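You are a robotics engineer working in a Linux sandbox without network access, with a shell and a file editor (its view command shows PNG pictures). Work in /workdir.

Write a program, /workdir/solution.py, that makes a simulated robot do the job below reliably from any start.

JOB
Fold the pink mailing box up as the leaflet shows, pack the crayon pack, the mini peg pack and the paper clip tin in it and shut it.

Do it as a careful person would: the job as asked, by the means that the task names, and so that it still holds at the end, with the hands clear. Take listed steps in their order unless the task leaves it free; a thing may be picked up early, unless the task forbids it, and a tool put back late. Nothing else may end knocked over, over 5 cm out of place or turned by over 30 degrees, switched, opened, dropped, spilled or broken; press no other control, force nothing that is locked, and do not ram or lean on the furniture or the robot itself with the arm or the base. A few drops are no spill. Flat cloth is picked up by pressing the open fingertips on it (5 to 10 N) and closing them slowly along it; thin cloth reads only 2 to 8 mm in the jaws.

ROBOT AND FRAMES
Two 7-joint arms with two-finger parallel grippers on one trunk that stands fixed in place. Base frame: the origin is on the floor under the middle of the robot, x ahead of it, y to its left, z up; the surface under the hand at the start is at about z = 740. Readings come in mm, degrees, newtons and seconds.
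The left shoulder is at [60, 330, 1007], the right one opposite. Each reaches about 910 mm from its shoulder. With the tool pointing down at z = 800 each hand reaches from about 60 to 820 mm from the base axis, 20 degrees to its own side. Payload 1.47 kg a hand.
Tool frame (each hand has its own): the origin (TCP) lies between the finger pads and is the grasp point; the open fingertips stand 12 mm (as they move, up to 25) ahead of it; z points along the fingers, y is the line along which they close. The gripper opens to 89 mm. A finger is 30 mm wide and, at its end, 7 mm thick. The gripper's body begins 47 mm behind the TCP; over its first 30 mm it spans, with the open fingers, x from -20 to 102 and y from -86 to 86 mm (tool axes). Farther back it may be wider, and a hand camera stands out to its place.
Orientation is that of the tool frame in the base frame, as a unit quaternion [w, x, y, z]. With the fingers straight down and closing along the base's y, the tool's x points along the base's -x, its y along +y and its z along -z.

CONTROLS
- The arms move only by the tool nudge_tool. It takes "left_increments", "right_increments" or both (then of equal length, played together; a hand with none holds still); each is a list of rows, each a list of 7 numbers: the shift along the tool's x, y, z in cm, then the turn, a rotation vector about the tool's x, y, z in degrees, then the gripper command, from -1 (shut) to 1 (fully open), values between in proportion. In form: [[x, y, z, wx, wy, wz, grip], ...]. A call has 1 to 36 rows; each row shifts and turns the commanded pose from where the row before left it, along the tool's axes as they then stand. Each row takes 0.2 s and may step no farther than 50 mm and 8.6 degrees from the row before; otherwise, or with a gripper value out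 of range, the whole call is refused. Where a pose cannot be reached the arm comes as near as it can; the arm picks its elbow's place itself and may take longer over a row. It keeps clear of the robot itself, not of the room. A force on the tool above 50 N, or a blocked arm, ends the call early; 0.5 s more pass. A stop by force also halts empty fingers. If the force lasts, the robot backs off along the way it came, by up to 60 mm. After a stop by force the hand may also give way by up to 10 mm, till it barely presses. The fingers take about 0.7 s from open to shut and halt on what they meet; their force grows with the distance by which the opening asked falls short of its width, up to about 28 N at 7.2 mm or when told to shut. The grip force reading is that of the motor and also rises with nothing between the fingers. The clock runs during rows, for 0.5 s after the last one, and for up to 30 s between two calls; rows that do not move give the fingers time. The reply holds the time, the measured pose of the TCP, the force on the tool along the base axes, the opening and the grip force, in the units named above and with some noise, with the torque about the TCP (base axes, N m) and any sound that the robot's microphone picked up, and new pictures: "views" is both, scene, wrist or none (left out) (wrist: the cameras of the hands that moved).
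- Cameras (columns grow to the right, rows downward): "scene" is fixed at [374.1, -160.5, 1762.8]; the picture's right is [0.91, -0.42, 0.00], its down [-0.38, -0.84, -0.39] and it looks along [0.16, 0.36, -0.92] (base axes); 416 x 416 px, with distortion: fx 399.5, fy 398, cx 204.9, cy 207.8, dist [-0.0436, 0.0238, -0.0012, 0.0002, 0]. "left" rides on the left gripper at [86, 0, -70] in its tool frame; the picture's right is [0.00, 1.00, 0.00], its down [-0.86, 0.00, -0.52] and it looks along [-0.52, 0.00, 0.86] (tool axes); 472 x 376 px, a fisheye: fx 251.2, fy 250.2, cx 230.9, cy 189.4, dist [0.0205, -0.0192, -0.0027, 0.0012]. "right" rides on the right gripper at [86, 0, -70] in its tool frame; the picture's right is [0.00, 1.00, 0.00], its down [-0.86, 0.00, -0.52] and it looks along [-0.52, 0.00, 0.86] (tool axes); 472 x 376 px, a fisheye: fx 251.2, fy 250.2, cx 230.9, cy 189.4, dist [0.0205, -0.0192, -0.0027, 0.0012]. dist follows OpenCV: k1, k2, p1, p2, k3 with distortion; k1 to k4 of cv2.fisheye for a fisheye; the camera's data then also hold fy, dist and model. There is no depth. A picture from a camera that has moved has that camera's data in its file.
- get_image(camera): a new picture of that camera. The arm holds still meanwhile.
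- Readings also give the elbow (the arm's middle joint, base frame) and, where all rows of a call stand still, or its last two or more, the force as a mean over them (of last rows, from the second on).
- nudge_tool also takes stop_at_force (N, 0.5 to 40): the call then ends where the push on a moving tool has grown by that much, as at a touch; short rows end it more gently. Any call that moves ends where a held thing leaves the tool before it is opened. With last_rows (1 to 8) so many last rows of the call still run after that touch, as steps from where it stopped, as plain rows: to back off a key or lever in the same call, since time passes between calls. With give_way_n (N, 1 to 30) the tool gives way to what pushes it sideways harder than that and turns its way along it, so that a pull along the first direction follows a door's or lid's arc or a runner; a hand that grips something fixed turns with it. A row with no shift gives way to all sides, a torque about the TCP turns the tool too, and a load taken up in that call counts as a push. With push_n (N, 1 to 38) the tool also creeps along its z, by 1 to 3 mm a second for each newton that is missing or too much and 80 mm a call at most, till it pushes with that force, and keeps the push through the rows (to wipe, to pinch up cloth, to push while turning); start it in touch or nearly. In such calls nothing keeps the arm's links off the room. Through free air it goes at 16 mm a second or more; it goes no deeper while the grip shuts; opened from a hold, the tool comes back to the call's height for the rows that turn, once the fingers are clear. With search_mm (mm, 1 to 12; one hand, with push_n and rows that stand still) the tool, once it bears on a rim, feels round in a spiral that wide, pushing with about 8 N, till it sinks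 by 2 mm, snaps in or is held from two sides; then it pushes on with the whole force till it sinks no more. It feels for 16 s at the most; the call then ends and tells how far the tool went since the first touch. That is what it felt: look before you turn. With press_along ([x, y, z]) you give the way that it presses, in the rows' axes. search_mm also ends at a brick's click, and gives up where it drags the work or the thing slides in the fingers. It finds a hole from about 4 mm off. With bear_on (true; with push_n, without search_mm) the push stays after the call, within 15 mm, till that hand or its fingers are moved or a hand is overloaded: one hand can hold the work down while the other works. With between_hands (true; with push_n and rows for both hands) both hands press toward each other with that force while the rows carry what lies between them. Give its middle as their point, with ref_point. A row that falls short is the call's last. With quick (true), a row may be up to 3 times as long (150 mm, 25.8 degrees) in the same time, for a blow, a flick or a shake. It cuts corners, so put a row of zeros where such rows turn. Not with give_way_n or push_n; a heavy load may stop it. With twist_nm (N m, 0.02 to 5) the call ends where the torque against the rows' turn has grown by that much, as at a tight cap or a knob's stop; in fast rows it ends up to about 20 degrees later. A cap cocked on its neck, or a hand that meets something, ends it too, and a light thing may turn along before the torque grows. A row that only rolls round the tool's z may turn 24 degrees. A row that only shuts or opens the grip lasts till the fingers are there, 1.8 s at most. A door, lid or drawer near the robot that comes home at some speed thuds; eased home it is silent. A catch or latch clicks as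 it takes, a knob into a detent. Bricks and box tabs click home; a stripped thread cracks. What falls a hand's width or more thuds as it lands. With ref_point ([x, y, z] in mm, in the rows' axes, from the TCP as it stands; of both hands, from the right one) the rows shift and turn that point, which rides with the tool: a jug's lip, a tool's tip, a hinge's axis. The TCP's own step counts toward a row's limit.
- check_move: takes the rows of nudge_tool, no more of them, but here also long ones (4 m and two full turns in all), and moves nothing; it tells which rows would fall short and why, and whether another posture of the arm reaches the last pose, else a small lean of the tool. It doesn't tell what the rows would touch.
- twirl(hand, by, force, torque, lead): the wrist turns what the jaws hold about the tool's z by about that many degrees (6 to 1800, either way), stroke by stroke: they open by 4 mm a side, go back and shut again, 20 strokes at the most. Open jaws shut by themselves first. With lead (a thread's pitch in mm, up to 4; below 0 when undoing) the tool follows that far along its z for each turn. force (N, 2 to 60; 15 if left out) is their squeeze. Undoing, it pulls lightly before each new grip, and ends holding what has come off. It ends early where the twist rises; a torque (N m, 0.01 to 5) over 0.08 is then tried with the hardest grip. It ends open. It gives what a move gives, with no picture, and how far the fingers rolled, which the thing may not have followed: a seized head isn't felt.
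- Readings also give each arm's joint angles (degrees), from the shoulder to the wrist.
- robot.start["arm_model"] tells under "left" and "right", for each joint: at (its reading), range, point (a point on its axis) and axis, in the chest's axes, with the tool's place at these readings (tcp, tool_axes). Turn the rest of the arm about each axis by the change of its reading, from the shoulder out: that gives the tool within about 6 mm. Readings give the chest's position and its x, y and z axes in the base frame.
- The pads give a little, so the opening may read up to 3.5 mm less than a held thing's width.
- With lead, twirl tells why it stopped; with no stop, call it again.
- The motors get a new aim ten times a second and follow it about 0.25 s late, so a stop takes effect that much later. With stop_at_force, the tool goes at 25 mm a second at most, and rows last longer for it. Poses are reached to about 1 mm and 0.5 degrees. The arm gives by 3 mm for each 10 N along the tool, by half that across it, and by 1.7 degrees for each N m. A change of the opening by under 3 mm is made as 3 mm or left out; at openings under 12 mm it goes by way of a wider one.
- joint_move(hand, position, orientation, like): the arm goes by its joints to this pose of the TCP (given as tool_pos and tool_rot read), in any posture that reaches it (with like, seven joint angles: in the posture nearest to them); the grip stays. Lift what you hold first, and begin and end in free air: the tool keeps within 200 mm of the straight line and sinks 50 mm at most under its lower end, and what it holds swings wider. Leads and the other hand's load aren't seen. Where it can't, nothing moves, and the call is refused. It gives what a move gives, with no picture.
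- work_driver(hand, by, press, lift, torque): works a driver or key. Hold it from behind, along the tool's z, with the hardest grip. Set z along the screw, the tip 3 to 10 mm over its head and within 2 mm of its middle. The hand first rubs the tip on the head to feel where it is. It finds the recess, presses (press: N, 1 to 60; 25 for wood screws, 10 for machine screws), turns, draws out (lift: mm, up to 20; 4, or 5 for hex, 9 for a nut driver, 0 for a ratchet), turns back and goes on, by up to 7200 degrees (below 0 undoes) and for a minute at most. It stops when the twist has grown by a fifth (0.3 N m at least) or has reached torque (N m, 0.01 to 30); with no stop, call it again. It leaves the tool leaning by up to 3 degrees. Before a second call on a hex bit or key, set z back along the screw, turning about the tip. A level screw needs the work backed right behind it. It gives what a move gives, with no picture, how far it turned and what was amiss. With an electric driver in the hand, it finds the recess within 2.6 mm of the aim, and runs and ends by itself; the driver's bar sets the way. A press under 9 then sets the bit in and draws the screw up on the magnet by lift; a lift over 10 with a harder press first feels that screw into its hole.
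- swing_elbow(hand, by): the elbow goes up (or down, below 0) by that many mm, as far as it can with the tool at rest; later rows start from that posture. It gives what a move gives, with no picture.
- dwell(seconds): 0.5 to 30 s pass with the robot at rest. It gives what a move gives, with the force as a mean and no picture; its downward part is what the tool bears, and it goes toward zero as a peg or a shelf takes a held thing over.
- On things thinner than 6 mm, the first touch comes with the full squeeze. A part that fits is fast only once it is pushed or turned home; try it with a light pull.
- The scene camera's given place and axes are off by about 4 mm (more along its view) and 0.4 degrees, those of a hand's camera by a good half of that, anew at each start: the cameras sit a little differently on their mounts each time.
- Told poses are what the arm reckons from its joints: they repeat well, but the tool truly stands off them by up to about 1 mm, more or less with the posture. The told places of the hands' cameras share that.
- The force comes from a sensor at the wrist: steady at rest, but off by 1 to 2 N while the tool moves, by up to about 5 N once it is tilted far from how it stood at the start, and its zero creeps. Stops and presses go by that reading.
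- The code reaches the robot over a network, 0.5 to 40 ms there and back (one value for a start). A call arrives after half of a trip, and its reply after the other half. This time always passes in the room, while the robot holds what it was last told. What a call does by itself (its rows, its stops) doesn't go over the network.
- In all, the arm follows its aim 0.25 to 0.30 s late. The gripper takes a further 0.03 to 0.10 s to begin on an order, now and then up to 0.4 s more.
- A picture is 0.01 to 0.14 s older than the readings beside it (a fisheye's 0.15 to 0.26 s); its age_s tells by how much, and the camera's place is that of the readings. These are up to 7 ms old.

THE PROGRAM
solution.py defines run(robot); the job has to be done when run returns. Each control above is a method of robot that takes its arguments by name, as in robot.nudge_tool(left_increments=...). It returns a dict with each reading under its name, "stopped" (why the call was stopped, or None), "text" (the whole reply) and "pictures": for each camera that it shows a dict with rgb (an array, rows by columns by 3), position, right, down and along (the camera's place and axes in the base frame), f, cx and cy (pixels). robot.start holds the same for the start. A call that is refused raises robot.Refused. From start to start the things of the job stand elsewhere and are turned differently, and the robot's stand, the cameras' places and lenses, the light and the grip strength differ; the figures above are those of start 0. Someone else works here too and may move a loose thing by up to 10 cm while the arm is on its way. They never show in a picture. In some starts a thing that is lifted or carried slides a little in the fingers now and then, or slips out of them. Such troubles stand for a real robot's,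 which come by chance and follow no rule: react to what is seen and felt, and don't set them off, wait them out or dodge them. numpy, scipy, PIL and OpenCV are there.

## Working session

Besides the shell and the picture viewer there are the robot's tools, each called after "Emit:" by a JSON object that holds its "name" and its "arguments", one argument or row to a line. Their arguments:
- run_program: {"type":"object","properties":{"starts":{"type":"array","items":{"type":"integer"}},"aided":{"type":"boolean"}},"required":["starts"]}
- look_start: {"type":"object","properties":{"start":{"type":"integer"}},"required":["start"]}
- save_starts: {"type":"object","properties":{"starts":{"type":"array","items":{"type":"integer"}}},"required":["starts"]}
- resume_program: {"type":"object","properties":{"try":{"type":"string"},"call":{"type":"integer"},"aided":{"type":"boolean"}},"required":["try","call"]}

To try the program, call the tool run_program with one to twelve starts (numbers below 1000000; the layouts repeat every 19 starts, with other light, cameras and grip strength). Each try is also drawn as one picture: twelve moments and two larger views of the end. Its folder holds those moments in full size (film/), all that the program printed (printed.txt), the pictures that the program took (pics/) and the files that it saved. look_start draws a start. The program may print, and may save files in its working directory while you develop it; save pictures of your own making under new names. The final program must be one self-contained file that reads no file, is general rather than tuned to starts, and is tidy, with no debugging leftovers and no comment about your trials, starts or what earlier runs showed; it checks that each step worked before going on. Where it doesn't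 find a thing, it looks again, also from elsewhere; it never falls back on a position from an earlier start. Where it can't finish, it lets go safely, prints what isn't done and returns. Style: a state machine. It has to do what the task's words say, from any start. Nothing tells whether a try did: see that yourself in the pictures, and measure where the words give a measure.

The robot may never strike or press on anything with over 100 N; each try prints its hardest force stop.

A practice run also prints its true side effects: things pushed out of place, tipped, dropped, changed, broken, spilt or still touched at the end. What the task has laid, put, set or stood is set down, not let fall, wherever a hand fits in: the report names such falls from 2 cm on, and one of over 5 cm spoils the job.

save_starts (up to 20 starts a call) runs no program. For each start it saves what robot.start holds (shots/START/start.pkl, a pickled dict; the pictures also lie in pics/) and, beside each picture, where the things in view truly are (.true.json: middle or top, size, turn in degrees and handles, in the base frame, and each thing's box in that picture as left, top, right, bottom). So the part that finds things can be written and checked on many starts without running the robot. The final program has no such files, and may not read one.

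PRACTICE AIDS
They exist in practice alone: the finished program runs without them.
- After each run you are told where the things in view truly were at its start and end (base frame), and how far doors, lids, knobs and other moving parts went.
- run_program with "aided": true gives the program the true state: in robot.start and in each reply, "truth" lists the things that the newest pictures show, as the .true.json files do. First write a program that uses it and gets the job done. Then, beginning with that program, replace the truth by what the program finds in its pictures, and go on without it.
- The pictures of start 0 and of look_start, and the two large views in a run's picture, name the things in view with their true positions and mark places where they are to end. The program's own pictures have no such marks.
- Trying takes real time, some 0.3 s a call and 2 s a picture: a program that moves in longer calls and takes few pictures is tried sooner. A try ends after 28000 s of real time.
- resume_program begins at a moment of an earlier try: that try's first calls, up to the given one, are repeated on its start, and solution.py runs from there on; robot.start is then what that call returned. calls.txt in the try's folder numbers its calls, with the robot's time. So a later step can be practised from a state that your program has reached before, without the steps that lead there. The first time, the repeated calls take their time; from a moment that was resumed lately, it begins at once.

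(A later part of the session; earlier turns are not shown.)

Emit:
{"name": "run_program", "arguments": {
  "starts": [9,11,12,13,14,15,16,17,18],
  "aided": true
}}

```text
start 9: the program ran to its end; ended at 847 s after 404 calls; force stops 0; side effects: none; picture: runs/067_start9/film.png
truly, at the start (base frame, mm): pink mailing box middle [535.0, 209.0, 741.0], turned 83.0 degrees; crayon pack middle [569.0, -238.0, 748.0], turned 150.0 degrees; pink mailing box inside top [534.0, 209.0, 743.0], turned 83.0 degrees; mini peg pack middle [721.0, 411.0, 748.0], turned 163.0 degrees; paper clip tin middle [684.0, -57.0, 748.0], turned -110.0 degrees; pink mailing box right side middle [549.0, 321.0, 741.0], turned to -0.0 degrees (shut 90.0, open 0.0); pink mailing box right front ear middle [641.0, 310.0, 741.0], turned to -0.0 degrees (shut 90.0, open 0.0); pink mailing box right back ear middle [458.0, 333.0, 741.0], turned to 0.0 degrees (shut 90.0, open 0.0); pink mailing box front wall middle [628.0, 197.0, 741.0], turned to -0.0 degrees (shut 90.0, open 0.0); pink mailing box back wall middle [443.0, 221.0, 741.0], turned to -0.0 degrees (shut 90.0, open 0.0); pink mailing box wall top middle [658.0, 194.0, 741.0], turned to -0.0 degrees (shut 90.0, open 0.0); pink mailing box right lid wing middle [365.0, 333.0, 741.0], turned to 0.0 degrees (shut 90.0, open 0.0); pink mailing box inner wall middle [687.0, 190.0, 741.0], turned to -0.0 degrees (shut 90.0, open 0.0); pink mailing box left side middle [521.0, 97.0, 741.0], turned to -0.0 degrees (shut 90.0, open 0.0); pink mailing box left back ear middle [430.0, 108.0, 741.0], turned to 0.0 degrees (shut 90.0, open 0.0); pink mailing box lid middle [356.0, 232.0, 741.0], turned to -0.0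 degrees (shut 90.0, open 0.0)
truly, at the end (base frame, mm): pink mailing box middle [507.0, -52.0, 741.0], turned -1.0 degrees; pink mailing box wall top middle [506.0, -116.0, 795.0], turned to 78.3 degrees (shut 90.0, open 0.0); pink mailing box front wall middle [506.0, -119.0, 768.0], turned to 89.6 degrees (shut 90.0, open 0.0); pink mailing box lid flap middle [507.0, -107.0, 770.0], turned to 86.5 degrees (shut 90.0, open 0.0); pink mailing box right front ear middle [564.0, -116.0, 768.0], turned to 89.6 degrees (shut 90.0, open 0.0); pink mailing box left side middle [421.0, -51.0, 768.0], turned to 90.4 degrees (shut 90.0, open 0.0); pink mailing box lid middle [507.0, -45.0, 793.0], turned to 93.2 degrees (shut 90.0, open 0.0); pink mailing box right lid wing middle [588.0, -49.0, 774.0], turned to 93.4 degrees (shut 90.0, open 0.0); pink mailing box right side middle [594.0, -53.0, 768.0], turned to 89.4 degrees (shut 90.0, open 0.0); pink mailing box back wall middle [508.0, 16.0, 768.0], turned to 87.7 degrees (shut 90.0, open 0.0); pink mailing box right back ear middle [566.0, 10.0, 768.0], turned to 89.7 degrees (shut 90.0, open 0.0)
truly, parts that move: pink mailing box right side turns from 90 (shut) to 0 (open) degrees: -0 at the start, -0 to 136.1 on the way, 89.4 at the end; pink mailing box right front ear turns from 90 (shut) to 0 (open) degrees: -0 at the start, -3.1 to 144.1 on the way, 89.6 at the end; pink mailing box right back ear turns from 90 (shut) to 0 (open) degrees: 0 at the start, -3.1 to 161.2 on the way, 89.7 at the end; pink mailing box front wall turns from 90 (shut) to 0 (open) degrees: -0 at the start, -0.2 to 91 on the way, 89.6 at the end; pink mailing box back wall turns from 90 (shut) to 0 (open) degrees: -0 at the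 start, -1.3 to 90.7 on the way, 87.7 at the end; pink mailing box wall top turns from 90 (shut) to 0 (open) degrees: -0 at the start, -0 to 80.6 on the way, 78.3 at the end; pink mailing box right lid wing turns from 90 (shut) to 0 (open) degrees: 0 at the start, 0 to 159.9 on the way, 93.4 at the end; pink mailing box inner wall turns from 90 (shut) to 0 (open) degrees: -0 at the start, -0 to 138.7 on the way, 100.8 at the end
The box is folded, packed and shut.
404 END finish t=846 S+=89 S-=90 FE+=90 FE-=90 BE+=90 BE-=90 W+=93 W-=90 F=86 L=93 BW=88 FW=90 WT=78 IW=101

start 11: the program ran to its end; ended at 807 s after 394 calls; force stops 0; side effects: none; picture: runs/067_start11/film.png
truly, at the start (base frame, mm): pink mailing box middle [465.0, -10.0, 741.0], turned 88.0 degrees; crayon pack middle [601.0, -243.0, 748.0], turned 169.0 degrees; pink mailing box inside top [463.0, -10.0, 743.0], turned 88.0 degrees; mini peg pack middle [699.0, 345.0, 748.0], turned 152.0 degrees; paper clip tin middle [719.0, -213.0, 748.0], turned 115.0 degrees; pink mailing box right side middle [469.0, 103.0, 741.0], turned to -0.0 degrees (shut 90.0, open 0.0); pink mailing box right back ear middle [377.0, 106.0, 741.0], turned to 0.0 degrees (shut 90.0, open 0.0); pink mailing box left side middle [461.0, -123.0, 741.0], turned to -0.0 degrees (shut 90.0, open 0.0); pink mailing box right front ear middle [561.0, 100.0, 741.0], turned to -0.0 degrees (shut 90.0, open 0.0); pink mailing box left back ear middle [368.0, -119.0, 741.0], turned to 0.0 degrees (shut 90.0, open 0.0); pink mailing box back wall middle [372.0, -6.0, 741.0], turned to -0.0 degrees (shut 90.0, open 0.0); pink mailing box right lid wing middle [284.0, 98.0, 741.0], turned to 0.0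 degrees (shut 90.0, open 0.0); pink mailing box left front ear middle [553.0, -126.0, 741.0], turned to -0.0 degrees (shut 90.0, open 0.0); pink mailing box front wall middle [558.0, -13.0, 741.0], turned to -0.0 degrees (shut 90.0, open 0.0); pink mailing box left lid wing middle [277.0, -105.0, 741.0], turned to 0.0 degrees (shut 90.0, open 0.0); pink mailing box wall top middle [588.0, -14.0, 741.0], turned to -0.0 degrees (shut 90.0, open 0.0)
truly, at the end (base frame, mm): pink mailing box middle [477.0, -54.0, 741.0], turned -2.0 degrees; pink mailing box wall top middle [475.0, -117.0, 795.0], turned to 78.4 degrees (shut 90.0, open 0.0); pink mailing box front wall middle [475.0, -121.0, 768.0], turned to 89.6 degrees (shut 90.0, open 0.0); pink mailing box inner wall middle [475.0, -113.0, 770.0], turned to 100.7 degrees (shut 90.0, open 0.0); pink mailing box lid flap middle [475.0, -109.0, 772.0], turned to 87.2 degrees (shut 90.0, open 0.0); pink mailing box right front ear middle [532.0, -119.0, 768.0], turned to 89.6 degrees (shut 90.0, open 0.0); pink mailing box lid middle [477.0, -47.0, 794.0], turned to 92.5 degrees (shut 90.0, open 0.0); pink mailing box left lid wing middle [396.0, -47.0, 775.0], turned to 91.7 degrees (shut 90.0, open 0.0); pink mailing box left side middle [390.0, -51.0, 768.0], turned to 89.3 degrees (shut 90.0, open 0.0); pink mailing box right lid wing middle [558.0, -52.0, 775.0], turned to 93.2 degrees (shut 90.0, open 0.0); pink mailing box right side middle [563.0, -56.0, 768.0], turned to 89.9 degrees (shut 90.0, open 0.0); pink mailing box back wall middle [479.0, 14.0, 768.0], turned to 87.6 degrees (shut 90.0, open 0.0); pink mailing box right back ear middle [536.0, 8.0, 768.0], turned to 89.5 degrees (shut 90.0, open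 0.0)
truly, parts that move: pink mailing box right side turns from 90 (shut) to 0 (open) degrees: -0 at the start, -0 to 135.4 on the way, 89.9 at the end; pink mailing box right back ear turns from 90 (shut) to 0 (open) degrees: 0 at the start, -2.1 to 167.6 on the way, 89.5 at the end; pink mailing box left side turns from 90 (shut) to 0 (open) degrees: -0 at the start, -0 to 136.7 on the way, 89.3 at the end; pink mailing box right front ear turns from 90 (shut) to 0 (open) degrees: -0 at the start, -2.1 to 146.4 on the way, 89.6 at the end; pink mailing box left back ear turns from 90 (shut) to 0 (open) degrees: 0 at the start, -4.3 to 158.2 on the way, 89.7 at the end; pink mailing box back wall turns from 90 (shut) to 0 (open) degrees: -0 at the start, -1.3 to 90.5 on the way, 87.6 at the end; pink mailing box right lid wing turns from 90 (shut) to 0 (open) degrees: 0 at the start, 0 to 160.1 on the way, 93.2 at the end; pink mailing box left front ear turns from 90 (shut) to 0 (open) degrees: -0 at the start, -4.3 to 149.5 on the way, 89.7 at the end
The box is folded, packed and shut.
394 END finish t=806 S+=90 S-=89 FE+=90 FE-=90 BE+=90 BE-=90 W+=93 W-=92 F=87 L=92 BW=88 FW=90 WT=78 IW=101

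start 12: the program ran to its end; ended at 757 s after 370 calls; force stops 0; side effects: none; picture: runs/067_start12/film.png
truly, at the start (base frame, mm): pink mailing box middle [487.0, 77.0, 741.0], turned 23.0 degrees; crayon pack middle [574.0, -441.0, 748.0], turned 130.0 degrees; pink mailing box inside top [486.0, 79.0, 743.0], turned 23.0 degrees; mini peg pack middle [645.0, 289.0, 748.0], turned -145.0 degrees; paper clip tin middle [749.0, -334.0, 748.0], turned -139.0 degrees; pink mailing box left front ear middle [418.0, -52.0, 741.0], turned to -0.0 degrees (shut 90.0, open 0.0); pink mailing box back wall middle [450.0, 163.0, 741.0], turned to -0.0 degrees (shut 90.0, open 0.0); pink mailing box lid middle [416.0, 244.0, 741.0], turned to -0.0 degrees (shut 90.0, open 0.0); pink mailing box inner wall middle [546.0, -63.0, 741.0], turned to -0.0 degrees (shut 90.0, open 0.0); pink mailing box left back ear middle [347.0, 119.0, 741.0], turned to 0.0 degrees (shut 90.0, open 0.0); pink mailing box left lid wing middle [322.0, 208.0, 741.0], turned to 0.0 degrees (shut 90.0, open 0.0); pink mailing box wall top middle [534.0, -36.0, 741.0], turned to -0.0 degrees (shut 90.0, open 0.0); pink mailing box right back ear middle [555.0, 206.0, 741.0], turned to 0.0 degrees (shut 90.0, open 0.0); pink mailing box right lid wing middle [509.0, 287.0, 741.0], turned to 0.0 degrees (shut 90.0, open 0.0); pink mailing box front wall middle [523.0, -9.0, 741.0], turned to -0.0 degrees (shut 90.0, open 0.0); pink mailing box lid flap middle [384.0, 321.0, 741.0], turned to 0.0 degrees (shut 90.0, open 0.0)
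truly, at the end (base frame, mm): pink mailing box middle [480.0, -52.0, 741.0], turned -2.0 degrees; pink mailing box wall top middle [478.0, -115.0, 795.0], turned to 78.2 degrees (shut 90.0, open 0.0); pink mailing box front wall middle [477.0, -118.0, 768.0], turned to 89.6 degrees (shut 90.0, open 0.0); pink mailing box lid flap middle [478.0, -107.0, 772.0], turned to 87.2 degrees (shut 90.0, open 0.0); pink mailing box right front ear middle [535.0, -117.0, 768.0], turned to 89.6 degrees (shut 90.0, open 0.0); pink mailing box lid middle [480.0, -44.0, 794.0], turned to 92.5 degrees (shut 90.0, open 0.0); pink mailing box left lid wing middle [399.0, -45.0, 775.0], turned to 92.7 degrees (shut 90.0, open 0.0); pink mailing box left side middle [393.0, -49.0, 768.0], turned to 89.3 degrees (shut 90.0, open 0.0); pink mailing box right lid wing middle [561.0, -50.0, 775.0], turned to 91.7 degrees (shut 90.0, open 0.0); pink mailing box right side middle [566.0, -55.0, 768.0], turned to 90.1 degrees (shut 90.0, open 0.0); pink mailing box back wall middle [482.0, 16.0, 768.0], turned to 87.6 degrees (shut 90.0, open 0.0); pink mailing box right back ear middle [539.0, 10.0, 768.0], turned to 89.5 degrees (shut 90.0, open 0.0)
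truly, parts that move: pink mailing box left front ear turns from 90 (shut) to 0 (open) degrees: -0 at the start, -6.5 to 149.2 on the way, 89.6 at the end; pink mailing box back wall turns from 90 (shut) to 0 (open) degrees: -0 at the start, -1.4 to 90.5 on the way, 87.6 at the end; pink mailing box lid turns from 90 (shut) to 0 (open) degrees: -0 at the start, -0.3 to 92.5 on the way, 92.5 at the end; pink mailing box inner wall turns from 90 (shut) to 0 (open) degrees: -0 at the start, -0 to 139.2 on the way, 100.9 at the end; pink mailing box left back ear turns from 90 (shut) to 0 (open) degrees: 0 at the start, -6.5 to 157.3 on the way, 89.7 at the end; pink mailing box left lid wing turns from 90 (shut) to 0 (open) degrees: 0 at the start, 0 to 159.6 on the way, 92.7 at the end; pink mailing box wall top turns from 90 (shut) to 0 (open) degrees: -0 at the start, -0 to 80.6 on the way, 78.2 at the end; pink mailing box right back ear turns from 90 (shut) to 0 (open) degrees: 0 at the start, -2.5 to 155.1 on the way, 89.5 at the end
The box is folded, packed and shut.
370 END finish t=756 S+=90 S-=89 FE+=90 FE-=90 BE+=90 BE-=90 W+=92 W-=93 F=87 L=92 BW=88 FW=90 WT=78 IW=101

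start 13: the program ran to its end; ended at 333 s after 146 calls; force stops 0; side effects: none; picture: runs/067_start13/film.png
truly, at the start (base frame, mm): pink mailing box middle [467.0, -1.0, 741.0], turned 107.0 degrees; crayon pack middle [670.0, -227.0, 748.0], turned -103.0 degrees; pink mailing box inside top [466.0, -1.0, 743.0], turned 107.0 degrees; mini peg pack middle [730.0, 276.0, 748.0], turned -81.0 degrees; paper clip tin middle [743.0, -54.0, 748.0], turned 173.0 degrees; pink mailing box right front ear middle [524.0, 134.0, 741.0], turned to -0.0 degrees (shut 90.0, open 0.0); pink mailing box right side middle [435.0, 107.0, 741.0], turned to -0.0 degrees (shut 90.0, open 0.0); pink mailing box left side middle [500.0, -109.0, 741.0], turned to -0.0 degrees (shut 90.0, open 0.0); pink mailing box left front ear middle [588.0, -83.0, 741.0], turned to -0.0 degrees (shut 90.0, open 0.0); pink mailing box left back ear middle [411.0, -136.0, 741.0], turned to 0.0 degrees (shut 90.0, open 0.0); pink mailing box right back ear middle [346.0, 81.0, 741.0], turned to 0.0 degrees (shut 90.0, open 0.0); pink mailing box front wall middle [557.0, 26.0, 741.0], turned to -0.0 degrees (shut 90.0, open 0.0); pink mailing box wall top middle [585.0, 34.0, 741.0], turned to -0.0 degrees (shut 90.0, open 0.0); pink mailing box inner wall middle [614.0, 43.0, 741.0], turned to -0.0 degrees (shut 90.0, open 0.0); pink mailing box left lid wing middle [320.0, -151.0, 741.0], turned to 0.0 degrees (shut 90.0, open 0.0); pink mailing box back wall middle [378.0, -28.0, 741.0], turned to -0.0 degrees (shut 90.0, open 0.0)
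truly, at the end (base frame, mm): pink mailing box middle [459.0, -42.0, 742.0], turned 0.0 degrees; crayon pack middle [670.0, -227.0, 748.0], turned -103.0 degrees; pink mailing box inside top [459.0, -41.0, 743.0], turned 0.0 degrees; mini peg pack middle [730.0, 276.0, 748.0], turned -81.0 degrees; paper clip tin middle [743.0, -54.0, 748.0], turned 173.0 degrees; pink mailing box right back ear middle [550.0, 50.0, 768.0], turned to -0.8 degrees (shut 90.0, open 0.0); pink mailing box back wall middle [459.0, 51.0, 742.0], turned to -0.3 degrees (shut 90.0, open 0.0); pink mailing box right side middle [550.0, -42.0, 768.0], turned to 80.4 degrees (shut 90.0, open 0.0); pink mailing box lid middle [459.0, 139.0, 741.0], turned to 0.2 degrees (shut 90.0, open 0.0); pink mailing box right lid wing middle [561.0, 142.0, 742.0], turned to 0.0 degrees (shut 90.0, open 0.0); pink mailing box left back ear middle [346.0, 50.0, 742.0], turned to 0.0 degrees (shut 90.0, open 0.0); pink mailing box left side middle [346.0, -43.0, 742.0], turned to 0.1 degrees (shut 90.0, open 0.0); pink mailing box left lid wing middle [357.0, 142.0, 742.0], turned to 0.0 degrees (shut 90.0, open 0.0); pink mailing box right front ear middle [551.0, -135.0, 768.0], turned to -0.8 degrees (shut 90.0, open 0.0); pink mailing box front wall middle [459.0, -136.0, 742.0], turned to 0.3 degrees (shut 90.0, open 0.0); pink mailing box lid flap middle [459.0, 222.0, 741.0], turned to -0.0 degrees (shut 90.0, open 0.0)
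truly, parts that move: pink mailing box right front ear turns from 90 (shut) to 0 (open) degrees: -0 at the start, -6.2 to -0 on the way, -0.8 at the end; pink mailing box right side turns from 90 (shut) to 0 (open) degrees: -0 at the start, -0 to 137.6 on the way, 80.4 at the end; pink mailing box left side turns from 90 (shut) to 0 (open) degrees: -0 at the start, -0 to 0.1 on the way, 0.1 at the end; pink mailing box left front ear turns from 90 (shut) to 0 (open) degrees: -0 at the start, -0 to 0.2 on the way, 0.2 at the end; pink mailing box left back ear turns from 90 (shut) to 0 (open) degrees: 0 at the start, 0 to 0 on the way, 0 at the end; pink mailing box right back ear turns from 90 (shut) to 0 (open) degrees: 0 at the start, -6.2 to 0.1 on the way, -0.8 at the end; pink mailing box front wall turns from 90 (shut) to 0 (open) degrees: -0 at the start, -0 to 0.3 on the way, 0.3 at the end; pink mailing box wall top turns from 90 (shut) to 0 (open) degrees: -0 at the start, -0 to -0 on the way, 0 at the end
Could not fold the second side up: the left hand does not get there.
Could not fold the second side up: the left hand does not get there.
Could not fold the second side up: the left hand does not get there.
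Could not fold the second side up: the left hand does not get there.
Could not fold the second side up: the left hand does not get there.
Could not fold the second side up: the left hand does not get there.
Not done: fold the second side up, fold the front ears in, fold the back ears in, raise the front wall, roll the front wall over and lock it, fold the wings and the flap, raise the back wall, pack the things, shut the lid, take the hands away.
146 END fold_sides t=333 S+=80

start 14: the program ran to its end; ended at 757 s after 369 calls; force stops 0; side effects: none; picture: runs/067_start14/film.png
truly, at the start (base frame, mm): pink mailing box middle [634.0, 71.0, 741.0], turned 102.0 degrees; crayon pack middle [671.0, -168.0, 748.0], turned 38.0 degrees; pink mailing box inside top [633.0, 71.0, 743.0], turned 102.0 degrees; mini peg pack middle [587.0, 368.0, 748.0], turned 28.0 degrees; paper clip tin middle [610.0, -335.0, 748.0], turned 115.0 degrees; pink mailing box left lid wing middle [475.0, -66.0, 741.0], turned to 0.0 degrees (shut 90.0, open 0.0); pink mailing box left back ear middle [567.0, -58.0, 741.0], turned to 0.0 degrees (shut 90.0, open 0.0); pink mailing box left side middle [658.0, -39.0, 741.0], turned to -0.0 degrees (shut 90.0, open 0.0); pink mailing box lid middle [457.0, 34.0, 741.0], turned to -0.0 degrees (shut 90.0, open 0.0); pink mailing box right lid wing middle [433.0, 133.0, 741.0], turned to 0.0 degrees (shut 90.0, open 0.0); pink mailing box lid flap middle [375.0, 17.0, 741.0], turned to 0.0 degrees (shut 90.0, open 0.0); pink mailing box right back ear middle [521.0, 163.0, 741.0], turned to 0.0 degrees (shut 90.0, open 0.0); pink mailing box back wall middle [543.0, 52.0, 741.0], turned to -0.0 degrees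 (shut 90.0, open 0.0); pink mailing box right side middle [611.0, 182.0, 741.0], turned to -0.0 degrees (shut 90.0, open 0.0); pink mailing box left front ear middle [748.0, -20.0, 741.0], turned to -0.0 degrees (shut 90.0, open 0.0); pink mailing box right front ear middle [702.0, 201.0, 741.0], turned to -0.0 degrees (shut 90.0, open 0.0)
truly, at the end (base frame, mm): pink mailing box middle [476.0, -54.0, 741.0], turned -3.0 degrees; pink mailing box wall top middle [473.0, -117.0, 795.0], turned to 78.5 degrees (shut 90.0, open 0.0); pink mailing box front wall middle [473.0, -121.0, 768.0], turned to 89.6 degrees (shut 90.0, open 0.0); pink mailing box inner wall middle [473.0, -114.0, 770.0], turned to 100.5 degrees (shut 90.0, open 0.0); pink mailing box lid flap middle [474.0, -109.0, 772.0], turned to 87.0 degrees (shut 90.0, open 0.0); pink mailing box right front ear middle [530.0, -120.0, 768.0], turned to 89.6 degrees (shut 90.0, open 0.0); pink mailing box lid middle [477.0, -47.0, 794.0], turned to 92.7 degrees (shut 90.0, open 0.0); pink mailing box left side middle [390.0, -50.0, 768.0], turned to 89.3 degrees (shut 90.0, open 0.0); pink mailing box right lid wing middle [558.0, -54.0, 774.0], turned to 92.5 degrees (shut 90.0, open 0.0); pink mailing box right side middle [562.0, -58.0, 768.0], turned to 90.7 degrees (shut 90.0, open 0.0); pink mailing box back wall middle [480.0, 14.0, 768.0], turned to 87.6 degrees (shut 90.0, open 0.0); pink mailing box right back ear middle [536.0, 6.0, 768.0], turned to 89.5 degrees (shut 90.0, open 0.0)
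truly, parts that move: pink mailing box left lid wing turns from 90 (shut) to 0 (open) degrees: 0 at the start, 0 to 161.7 on the way, 94.2 at the end; pink mailing box left back ear turns from 90 (shut) to 0 (open) degrees: 0 at the start, -1.5 to 157.9 on the way, 89.7 at the end; pink mailing box left side turns from 90 (shut) to 0 (open) degrees: -0 at the start, -0 to 135.1 on the way, 89.3 at the end; pink mailing box lid turns from 90 (shut) to 0 (open) degrees: -0 at the start, -0.2 to 92.7 on the way, 92.7 at the end; pink mailing box right lid wing turns from 90 (shut) to 0 (open) degrees: 0 at the start, 0 to 158.8 on the way, 92.5 at the end; pink mailing box lid flap turns from 90 (shut) to 0 (open) degrees: 0 at the start, 0 to 109.5 on the way, 87 at the end; pink mailing box right back ear turns from 90 (shut) to 0 (open) degrees: 0 at the start, -1.4 to 155.7 on the way, 89.5 at the end; pink mailing box back wall turns from 90 (shut) to 0 (open) degrees: -0 at the start, -1.3 to 90.5 on the way, 87.6 at the end
The box is folded, packed and shut.
369 END finish t=756 S+=91 S-=89 FE+=90 FE-=90 BE+=90 BE-=90 W+=92 W-=94 F=87 L=93 BW=88 FW=90 WT=78 IW=100

start 15: the program ran to its end; ended at 790 s after 386 calls; force stops 0; side effects: none; picture: runs/067_start15/film.png
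truly, at the start (base frame, mm): pink mailing box middle [594.0, 40.0, 741.0], turned 84.0 degrees; crayon pack middle [647.0, -191.0, 748.0], turned 109.0 degrees; pink mailing box inside top [592.0, 41.0, 743.0], turned 84.0 degrees; mini peg pack middle [557.0, 456.0, 748.0], turned -173.0 degrees; paper clip tin middle [742.0, -158.0, 748.0], turned -10.0 degrees; pink mailing box right lid wing middle [422.0, 162.0, 741.0], turned to 0.0 degrees (shut 90.0, open 0.0); pink mailing box right back ear middle [514.0, 163.0, 741.0], turned to 0.0 degrees (shut 90.0, open 0.0); pink mailing box left back ear middle [490.0, -62.0, 741.0], turned to 0.0 degrees (shut 90.0, open 0.0); pink mailing box left lid wing middle [400.0, -40.0, 741.0], turned to 0.0 degrees (shut 90.0, open 0.0); pink mailing box lid middle [414.0, 60.0, 741.0], turned to -0.0 degrees (shut 90.0, open 0.0); pink mailing box lid flap middle [331.0, 69.0, 741.0], turned to 0.0 degrees (shut 90.0, open 0.0); pink mailing box left side middle [582.0, -72.0, 741.0], turned to -0.0 degrees (shut 90.0, open 0.0); pink mailing box back wall middle [501.0, 51.0, 741.0], turned to -0.0 degrees (shut 90.0, open 0.0); pink mailing box right side middle [606.0, 153.0, 741.0], turned to -0.0 degrees (shut 90.0, open 0.0); pink mailing box left front ear middle [674.0, -82.0, 741.0], turned to -0.0 degrees (shut 90.0, open 0.0); pink mailing box right front ear middle [698.0, 143.0, 741.0], turned to -0.0 degrees (shut 90.0, open 0.0)
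truly, at the end (base frame, mm): pink mailing box middle [478.0, -51.0, 741.0], turned 0.0 degrees; pink mailing box wall top middle [478.0, -114.0, 795.0], turned to 78.2 degrees (shut 90.0, open 0.0); pink mailing box front wall middle [478.0, -118.0, 768.0], turned to 89.6 degrees (shut 90.0, open 0.0); pink mailing box inner wall middle [478.0, -111.0, 770.0], turned to 100.9 degrees (shut 90.0, open 0.0); pink mailing box lid flap middle [478.0, -106.0, 768.0], turned to 85.4 degrees (shut 90.0, open 0.0); pink mailing box lid middle [478.0, -44.0, 792.0], turned to 94.4 degrees (shut 90.0, open 0.0); pink mailing box left side middle [392.0, -51.0, 768.0], turned to 89.7 degrees (shut 90.0, open 0.0); pink mailing box right lid wing middle [559.0, -46.0, 772.0], turned to 93.0 degrees (shut 90.0, open 0.0); pink mailing box right side middle [564.0, -51.0, 768.0], turned to 90.9 degrees (shut 90.0, open 0.0); pink mailing box back wall middle [478.0, 17.0, 768.0], turned to 87.8 degrees (shut 90.0, open 0.0); pink mailing box right back ear middle [535.0, 12.0, 768.0], turned to 89.5 degrees (shut 90.0, open 0.0)
truly, parts that move: pink mailing box right lid wing turns from 90 (shut) to 0 (open) degrees: 0 at the start, 0 to 159.6 on the way, 93 at the end; pink mailing box right back ear turns from 90 (shut) to 0 (open) degrees: 0 at the start, -4.2 to 157.4 on the way, 89.5 at the end; pink mailing box left back ear turns from 90 (shut) to 0 (open) degrees: 0 at the start, -4.2 to 157 on the way, 89.5 at the end; pink mailing box left lid wing turns from 90 (shut) to 0 (open) degrees: 0 at the start, 0 to 159.2 on the way, 92.6 at the end; pink mailing box lid turns from 90 (shut) to 0 (open) degrees: -0 at the start, -0.4 to 94.4 on the way, 94.4 at the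 end; pink mailing box lid flap turns from 90 (shut) to 0 (open) degrees: 0 at the start, 0 to 109.9 on the way, 85.4 at the end; pink mailing box left side turns from 90 (shut) to 0 (open) degrees: -0 at the start, -0 to 136.7 on the way, 89.7 at the end; pink mailing box back wall turns from 90 (shut) to 0 (open) degrees: -0 at the start, -1.5 to 90.5 on the way, 87.8 at the end
The box is folded, packed and shut.
386 END finish t=790 S+=91 S-=90 FE+=90 FE-=90 BE+=90 BE-=90 W+=93 W-=93 F=85 L=94 BW=88 FW=90 WT=78 IW=101

start 16: the program ran to its end; ended at 817 s after 391 calls; force stops 0; side effects: none; picture: runs/067_start16/film.png
truly, at the start (base frame, mm): pink mailing box middle [497.0, 69.0, 741.0], turned 37.0 degrees; crayon pack middle [590.0, -201.0, 748.0], turned 91.0 degrees; pink mailing box inside top [496.0, 71.0, 743.0], turned 37.0 degrees; mini peg pack middle [682.0, 274.0, 748.0], turned -118.0 degrees; paper clip tin middle [675.0, -126.0, 748.0], turned -38.0 degrees; pink mailing box right lid wing middle [469.0, 278.0, 741.0], turned to 0.0 degrees (shut 90.0, open 0.0); pink mailing box right back ear middle [533.0, 211.0, 741.0], turned to 0.0 degrees (shut 90.0, open 0.0); pink mailing box lid middle [389.0, 215.0, 741.0], turned to -0.0 degrees (shut 90.0, open 0.0); pink mailing box back wall middle [442.0, 144.0, 741.0], turned to -0.0 degrees (shut 90.0, open 0.0); pink mailing box right side middle [588.0, 137.0, 741.0], turned to -0.0 degrees (shut 90.0, open 0.0); pink mailing box lid flap middle [339.0, 282.0, 741.0], turned to 0.0 degrees (shut 90.0, open 0.0); pink mailing box left lid wing middle [306.0, 157.0, 741.0], turned to 0.0 degrees (shut 90.0, open 0.0); pink mailing box left front ear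 middle [461.0, -72.0, 741.0], turned to -0.0 degrees (shut 90.0, open 0.0); pink mailing box left back ear middle [351.0, 76.0, 741.0], turned to 0.0 degrees (shut 90.0, open 0.0); pink mailing box right front ear middle [643.0, 62.0, 741.0], turned to -0.0 degrees (shut 90.0, open 0.0); pink mailing box left side middle [406.0, 2.0, 741.0], turned to -0.0 degrees (shut 90.0, open 0.0)
truly, at the end (base frame, mm): pink mailing box middle [477.0, -53.0, 741.0], turned -1.0 degrees; pink mailing box wall top middle [475.0, -116.0, 795.0], turned to 78.2 degrees (shut 90.0, open 0.0); pink mailing box front wall middle [475.0, -119.0, 768.0], turned to 89.6 degrees (shut 90.0, open 0.0); pink mailing box inner wall middle [475.0, -112.0, 770.0], turned to 100.9 degrees (shut 90.0, open 0.0); pink mailing box lid flap middle [475.0, -108.0, 772.0], turned to 87.1 degrees (shut 90.0, open 0.0); pink mailing box right front ear middle [533.0, -117.0, 768.0], turned to 89.6 degrees (shut 90.0, open 0.0); pink mailing box lid middle [477.0, -46.0, 794.0], turned to 92.7 degrees (shut 90.0, open 0.0); pink mailing box left side middle [390.0, -51.0, 768.0], turned to 90.7 degrees (shut 90.0, open 0.0); pink mailing box right lid wing middle [558.0, -50.0, 774.0], turned to 91.3 degrees (shut 90.0, open 0.0); pink mailing box right side middle [563.0, -54.0, 768.0], turned to 89.3 degrees (shut 90.0, open 0.0); pink mailing box back wall middle [478.0, 15.0, 768.0], turned to 87.6 degrees (shut 90.0, open 0.0); pink mailing box right back ear middle [535.0, 10.0, 768.0], turned to 89.7 degrees (shut 90.0, open 0.0)
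truly, parts that move: pink mailing box right lid wing turns from 90 (shut) to 0 (open) degrees: 0 at the start, 0 to 156.9 on the way, 91.3 at the end; pink mailing box right back ear turns from 90 (shut) to 0 (open) degrees: 0 at the start, -1.7 to 165.1 on the way, 89.7 at the end; pink mailing box lid turns from 90 (shut) to 0 (open) degrees: -0 at the start, -0.3 to 92.7 on the way, 92.7 at the end; pink mailing box back wall turns from 90 (shut) to 0 (open) degrees: -0 at the start, -1.3 to 90.7 on the way, 87.6 at the end; pink mailing box right side turns from 90 (shut) to 0 (open) degrees: -0 at the start, -0 to 135.2 on the way, 89.3 at the end; pink mailing box lid flap turns from 90 (shut) to 0 (open) degrees: 0 at the start, 0 to 107.5 on the way, 87.1 at the end; pink mailing box left lid wing turns from 90 (shut) to 0 (open) degrees: 0 at the start, 0 to 162.2 on the way, 94.5 at the end; pink mailing box left front ear turns from 90 (shut) to 0 (open) degrees: -0 at the start, -6.6 to 148.9 on the way, 89.6 at the end
The box is folded, packed and shut.
391 END finish t=816 S+=89 S-=91 FE+=90 FE-=90 BE+=90 BE-=90 W+=91 W-=94 F=87 L=93 BW=88 FW=90 WT=78 IW=101

start 17: the program ran to its end; ended at 785 s after 390 calls; force stops 0; side effects: none; picture: runs/067_start17/film.png
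truly, at the start (base frame, mm): pink mailing box middle [595.0, 8.0, 741.0], turned 4.0 degrees; crayon pack middle [551.0, -288.0, 748.0], turned -48.0 degrees; pink mailing box inside top [595.0, 10.0, 743.0], turned 4.0 degrees; mini peg pack middle [603.0, 374.0, 748.0], turned -173.0 degrees; paper clip tin middle [866.0, -221.0, 748.0], turned 48.0 degrees; pink mailing box left lid wing middle [481.0, 185.0, 741.0], turned to 0.0 degrees (shut 90.0, open 0.0); pink mailing box left back ear middle [476.0, 93.0, 741.0], turned to 0.0 degrees (shut 90.0, open 0.0); pink mailing box lid middle [582.0, 189.0, 741.0], turned to -0.0 degrees (shut 90.0, open 0.0); pink mailing box lid flap middle [577.0, 272.0, 741.0], turned to 0.0 degrees (shut 90.0, open 0.0); pink mailing box back wall middle [589.0, 101.0, 741.0], turned to -0.0 degrees (shut 90.0, open 0.0); pink mailing box left side middle [482.0, 0.0, 741.0], turned to -0.0 degrees (shut 90.0, open 0.0); pink mailing box left front ear middle [489.0, -92.0, 741.0], turned to -0.0 degrees (shut 90.0, open 0.0); pink mailing box right lid wing middle [684.0, 199.0, 741.0], turned to 0.0 degrees (shut 90.0, open 0.0); pink mailing box inner wall middle [606.0, -144.0, 741.0], turned to -0.0 degrees (shut 90.0, open 0.0); pink mailing box right back ear middle [701.0, 108.0, 741.0], turned to 0.0 degrees (shut 90.0, open 0.0); pink mailing box wall top middle [604.0, -115.0, 741.0], turned to -0.0 degrees (shut 90.0, open 0.0)
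truly, at the end (base frame, mm): pink mailing box middle [480.0, -52.0, 741.0], turned -4.0 degrees; pink mailing box wall top middle [475.0, -116.0, 795.0], turned to 77.2 degrees (shut 90.0, open 0.0); pink mailing box front wall middle [475.0, -119.0, 768.0], turned to 89.6 degrees (shut 90.0, open 0.0); pink mailing box inner wall middle [476.0, -112.0, 770.0], turned to 101.9 degrees (shut 90.0, open 0.0); pink mailing box lid flap middle [476.0, -107.0, 769.0], turned to 86.0 degrees (shut 90.0, open 0.0); pink mailing box right front ear middle [532.0, -119.0, 768.0], turned to 89.6 degrees (shut 90.0, open 0.0); pink mailing box lid middle [480.0, -45.0, 793.0], turned to 93.8 degrees (shut 90.0, open 0.0); pink mailing box left side middle [393.0, -46.0, 768.0], turned to 89.5 degrees (shut 90.0, open 0.0); pink mailing box left lid wing middle [399.0, -42.0, 773.0], turned to 92.6 degrees (shut 90.0, open 0.0); pink mailing box right lid wing middle [560.0, -53.0, 773.0], turned to 93.9 degrees (shut 90.0, open 0.0); pink mailing box right side middle [566.0, -58.0, 768.0], turned to 90.4 degrees (shut 90.0, open 0.0); pink mailing box back wall middle [484.0, 15.0, 768.0], turned to 87.7 degrees (shut 90.0, open 0.0); pink mailing box right back ear middle [541.0, 7.0, 768.0], turned to 89.5 degrees (shut 90.0, open 0.0)
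truly, parts that move: pink mailing box left lid wing turns from 90 (shut) to 0 (open) degrees: 0 at the start, 0 to 159 on the way, 92.6 at the end; pink mailing box left back ear turns from 90 (shut) to 0 (open) degrees: 0 at the start, -0.8 to 156.3 on the way, 89.8 at the end; pink mailing box lid turns from 90 (shut) to 0 (open) degrees: -0 at the start, -0.2 to 93.8 on the way, 93.8 at the end; pink mailing box lid flap turns from 90 (shut) to 0 (open) degrees: 0 at the start, 0 to 109.1 on the way, 86 at the end; pink mailing box back wall turns from 90 (shut) to 0 (open) degrees: -0 at the start, -1.2 to 90.5 on the way, 87.7 at the end; pink mailing box left side turns from 90 (shut) to 0 (open) degrees: -0 at the start, -0 to 134.6 on the way, 89.5 at the end; pink mailing box left front ear turns from 90 (shut) to 0 (open) degrees: -0 at the start, -0.8 to 149 on the way, 89.6 at the end; pink mailing box right lid wing turns from 90 (shut) to 0 (open) degrees: 0 at the start, 0 to 161.5 on the way, 93.9 at the end
The box is folded, packed and shut.
390 END finish t=785 S+=90 S-=90 FE+=90 FE-=90 BE+=90 BE-=90 W+=94 W-=93 F=86 L=94 BW=88 FW=90 WT=77 IW=102

start 18: the program ran to its end; ended at 815 s after 394 calls; force stops 0; side effects: none; picture: runs/067_start18/film.png
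truly, at the start (base frame, mm): pink mailing box middle [606.0, 52.0, 741.0], turned 12.0 degrees; crayon pack middle [566.0, -215.0, 748.0], turned -56.0 degrees; pink mailing box inside top [606.0, 54.0, 743.0], turned 12.0 degrees; mini peg pack middle [466.0, 426.0, 748.0], turned -162.0 degrees; paper clip tin middle [442.0, -239.0, 748.0], turned -152.0 degrees; pink mailing box left lid wing middle [468.0, 211.0, 741.0], turned to 0.0 degrees (shut 90.0, open 0.0); pink mailing box left front ear middle [515.0, -62.0, 741.0], turned to -0.0 degrees (shut 90.0, open 0.0); pink mailing box left back ear middle [476.0, 119.0, 741.0], turned to 0.0 degrees (shut 90.0, open 0.0); pink mailing box lid middle [569.0, 229.0, 741.0], turned to -0.0 degrees (shut 90.0, open 0.0); pink mailing box left side middle [495.0, 28.0, 741.0], turned to -0.0 degrees (shut 90.0, open 0.0); pink mailing box back wall middle [587.0, 143.0, 741.0], turned to -0.0 degrees (shut 90.0, open 0.0); pink mailing box lid flap middle [551.0, 311.0, 741.0], turned to 0.0 degrees (shut 90.0, open 0.0); pink mailing box inner wall middle [638.0, -97.0, 741.0], turned to -0.0 degrees (shut 90.0, open 0.0); pink mailing box wall top middle [632.0, -69.0, 741.0], turned to -0.0 degrees (shut 90.0, open 0.0); pink mailing box front wall middle [626.0, -39.0, 741.0], turned to -0.0 degrees (shut 90.0, open 0.0); pink mailing box right lid wing middle [667.0, 253.0, 741.0], turned to 0.0 degrees (shut 90.0, open 0.0)
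truly, at the end (base frame, mm): pink mailing box middle [479.0, -56.0, 741.0], turned -1.0 degrees; pink mailing box wall top middle [477.0, -119.0, 795.0], turned to 77.8 degrees (shut 90.0, open 0.0); pink mailing box front wall middle [477.0, -122.0, 768.0], turned to 89.6 degrees (shut 90.0, open 0.0); pink mailing box inner wall middle [477.0, -115.0, 770.0], turned to 101.3 degrees (shut 90.0, open 0.0); pink mailing box lid flap middle [478.0, -111.0, 771.0], turned to 86.8 degrees (shut 90.0, open 0.0); pink mailing box right front ear middle [535.0, -120.0, 768.0], turned to 89.6 degrees (shut 90.0, open 0.0); pink mailing box lid middle [479.0, -49.0, 794.0], turned to 92.9 degrees (shut 90.0, open 0.0); pink mailing box left side middle [393.0, -54.0, 768.0], turned to 90.8 degrees (shut 90.0, open 0.0); pink mailing box right lid wing middle [560.0, -53.0, 774.0], turned to 91.5 degrees (shut 90.0, open 0.0); pink mailing box right side middle [566.0, -58.0, 768.0], turned to 89.4 degrees (shut 90.0, open 0.0); pink mailing box back wall middle [480.0, 12.0, 768.0], turned to 87.7 degrees (shut 90.0, open 0.0); pink mailing box right back ear middle [538.0, 6.0, 768.0], turned to 89.7 degrees (shut 90.0, open 0.0)
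truly, parts that move: pink mailing box left lid wing turns from 90 (shut) to 0 (open) degrees: 0 at the start, 0 to 161.8 on the way, 94.1 at the end; pink mailing box left front ear turns from 90 (shut) to 0 (open) degrees: -0 at the start, -3.8 to 148.9 on the way, 89.6 at the end; pink mailing box left back ear turns from 90 (shut) to 0 (open) degrees: 0 at the start, -3.7 to 158.4 on the way, 89.5 at the end; pink mailing box lid turns from 90 (shut) to 0 (open) degrees: -0 at the start, -0.4 to 92.9 on the way, 92.9 at the end; pink mailing box left side turns from 90 (shut) to 0 (open) degrees: -0 at the start, -0 to 136.4 on the way, 90.8 at the end; pink mailing box back wall turns from 90 (shut) to 0 (open) degrees: -0 at the start, -1.5 to 90.5 on the way, 87.7 at the end; pink mailing box lid flap turns from 90 (shut) to 0 (open) degrees: 0 at the start, 0 to 109.6 on the way, 86.8 at the end; pink mailing box inner wall turns from 90 (shut) to 0 (open) degrees: -0 at the start, -0 to 138.8 on the way, 101.3 at the end
The box is folded, packed and shut.
394 END finish t=815 S+=89 S-=91 FE+=90 FE-=90 BE+=90 BE-=90 W+=92 W-=94 F=87 L=93 BW=88 FW=90 WT=78 IW=101
```

```bash
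cd /workdir; sed -n '/== fold_first_side/,$p' runs/067_start13/log.txt | cut -c1-420 | head -30
```

```text
26 == fold_first_side t=65 
30  m03 err [-0.2 -0.9  0.2] moved [ 0.6 -0.1] -0.2 
38  m04 err [-1.1 -0.9  0.1] moved [2.1 1.5] -0.1 
58  m05 err [-0.8  0.2  0.2] moved [-0.1  0.4] 0.9 S+ 81/80 
58 == drag_blank t=126 S+=80
62  m06 err [0.  0.1 0.4] moved [ 0.8 -0.2] -0.2 
76  m07 err [-3.3  0.6  0.3] moved [ 2.3 -0.9] 0.0 
78 == drag_blank t=178 S+=80
78 == fold_sides t=178 S+=80
78     GAP left -14
79      l [-73.6  21.2 101.3] off 55 F [-0.2  0.6  0.4] w 0.0 
79         [13, 14, 18, 125, 16, 34, 108] reach 232 
79 TROUBLE fold_sides the left hand does not get there
79 == recover t=186 S+=80
79     GAP left -6
80     GAP right -6
81     GAP right -6
89  m08 err [-2.9  0.5  0.4] moved [ 2.3 -1.2] -0.3 
91 == fold_sides t=207 S+=80
91     GAP left -14
92      l [-77.2  18.9 102.3] off 58 F [-0.1  0.2  0. ] w 0.0 
92         [15, 13, 16, 125, 17, 34, 106] reach 232 
92 TROUBLE fold_sides the left hand does not get there
92 == recover t=216 S+=80
92     GAP left -4
93     GAP right -4
94     GAP right -3
102  m09 err [-3.4  1.1  0.2] moved [ 2.3 -1.3] -0.4 
104 == fold_sides t=236 S+=80
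104     GAP left -14
```

```bash
cd /workdir && for d in runs/066* runs/067*; do grep -E "GAP|TROUBLE|reach|off [0-9]{2}" $d/log.txt | sed -E 's/ +/ /g' | grep -vE " F \[[^]]*\] w" | cut -c1-150 | sed "s/^/${d##*start} /" | head -5; done; echo; for d in runs/067*; do sed -n '/== pack/,/== lower_lid/p' $d/log.txt | grep -E "tilt [1-9]|drop [4-9]|drop 1[0-9]|miss [2-9][0-9]" | sed -E 's/ +/ /g' | cut -c1-120 | sed "s/^/${d##*start} /"; done
```

```text
1 254 [50, 32, -7, 109, 35, 29, 106] reach 182 
2 50 [13, 41, -3, 89, 21, 59, 49] reach 108 
2 254 [50, 31, -7, 110, 35, 29, 106] reach 186 
4 382 TROUBLE press_lid the lid stays ajar
4 430 TROUBLE press_lid the lid stays ajar
5 212 [46, 17, 3, 126, 8, 16, 132] reach 244 
5 270 [37, 31, 6, 111, 22, 26, 112] reach 187 
6 140 TROUBLE fold_back_ears stopped in row 4 (right hand): the force on the tool passed its limit at 50 N (the readings are from after the stop); the c
6 285 [46, 32, -3, 109, 31, 28, 108] reach 180 
7 255 [47, 35, -7, 105, 34, 31, 104] reach 164 
11 273 [47, 31, -3, 110, 31, 28, 108] reach 183 
12 261 [46, 31, -3, 110, 31, 28, 108] reach 183 
13 78 GAP left -14
13 79 [13, 14, 18, 125, 16, 34, 108] reach 232 
13 79 TROUBLE fold_sides the left hand does not get there
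13 79 GAP left -6
13 80 GAP right -6
14 260 [46, 32, -3, 110, 31, 28, 109] reach 183 
15 277 [36, 32, 6, 110, 21, 26, 113] reach 182 
16 275 [50, 32, -7, 109, 34, 29, 106] reach 182 
17 52 [-10, 51, 42, 92, -22, 42, 121] reach 115 
17 273 [49, 32, -6, 110, 33, 28, 108] reach 182 
18 51 [19, 48, -3, 76, 22, 61, 61] reach 70 
18 285 [50, 32, -7, 109, 35, 29, 105] reach 183 
9 285 [48, 34, -7, 105, 35, 31, 104] reach 167 

12 299 held crayon off [-1.1 2. ] drop 4 contrast 0.54 err [-0.7 0. ] 0 tilt 0
17 311 held crayon off [0. 0.] drop 4 contrast 0.50 err [0.4 1.5] 0 tilt 1
17 325 held mini p off [ 0.1 -1. ] drop 6 contrast 0.39 err [ 2.4 -1.1] 1 tilt 3
```

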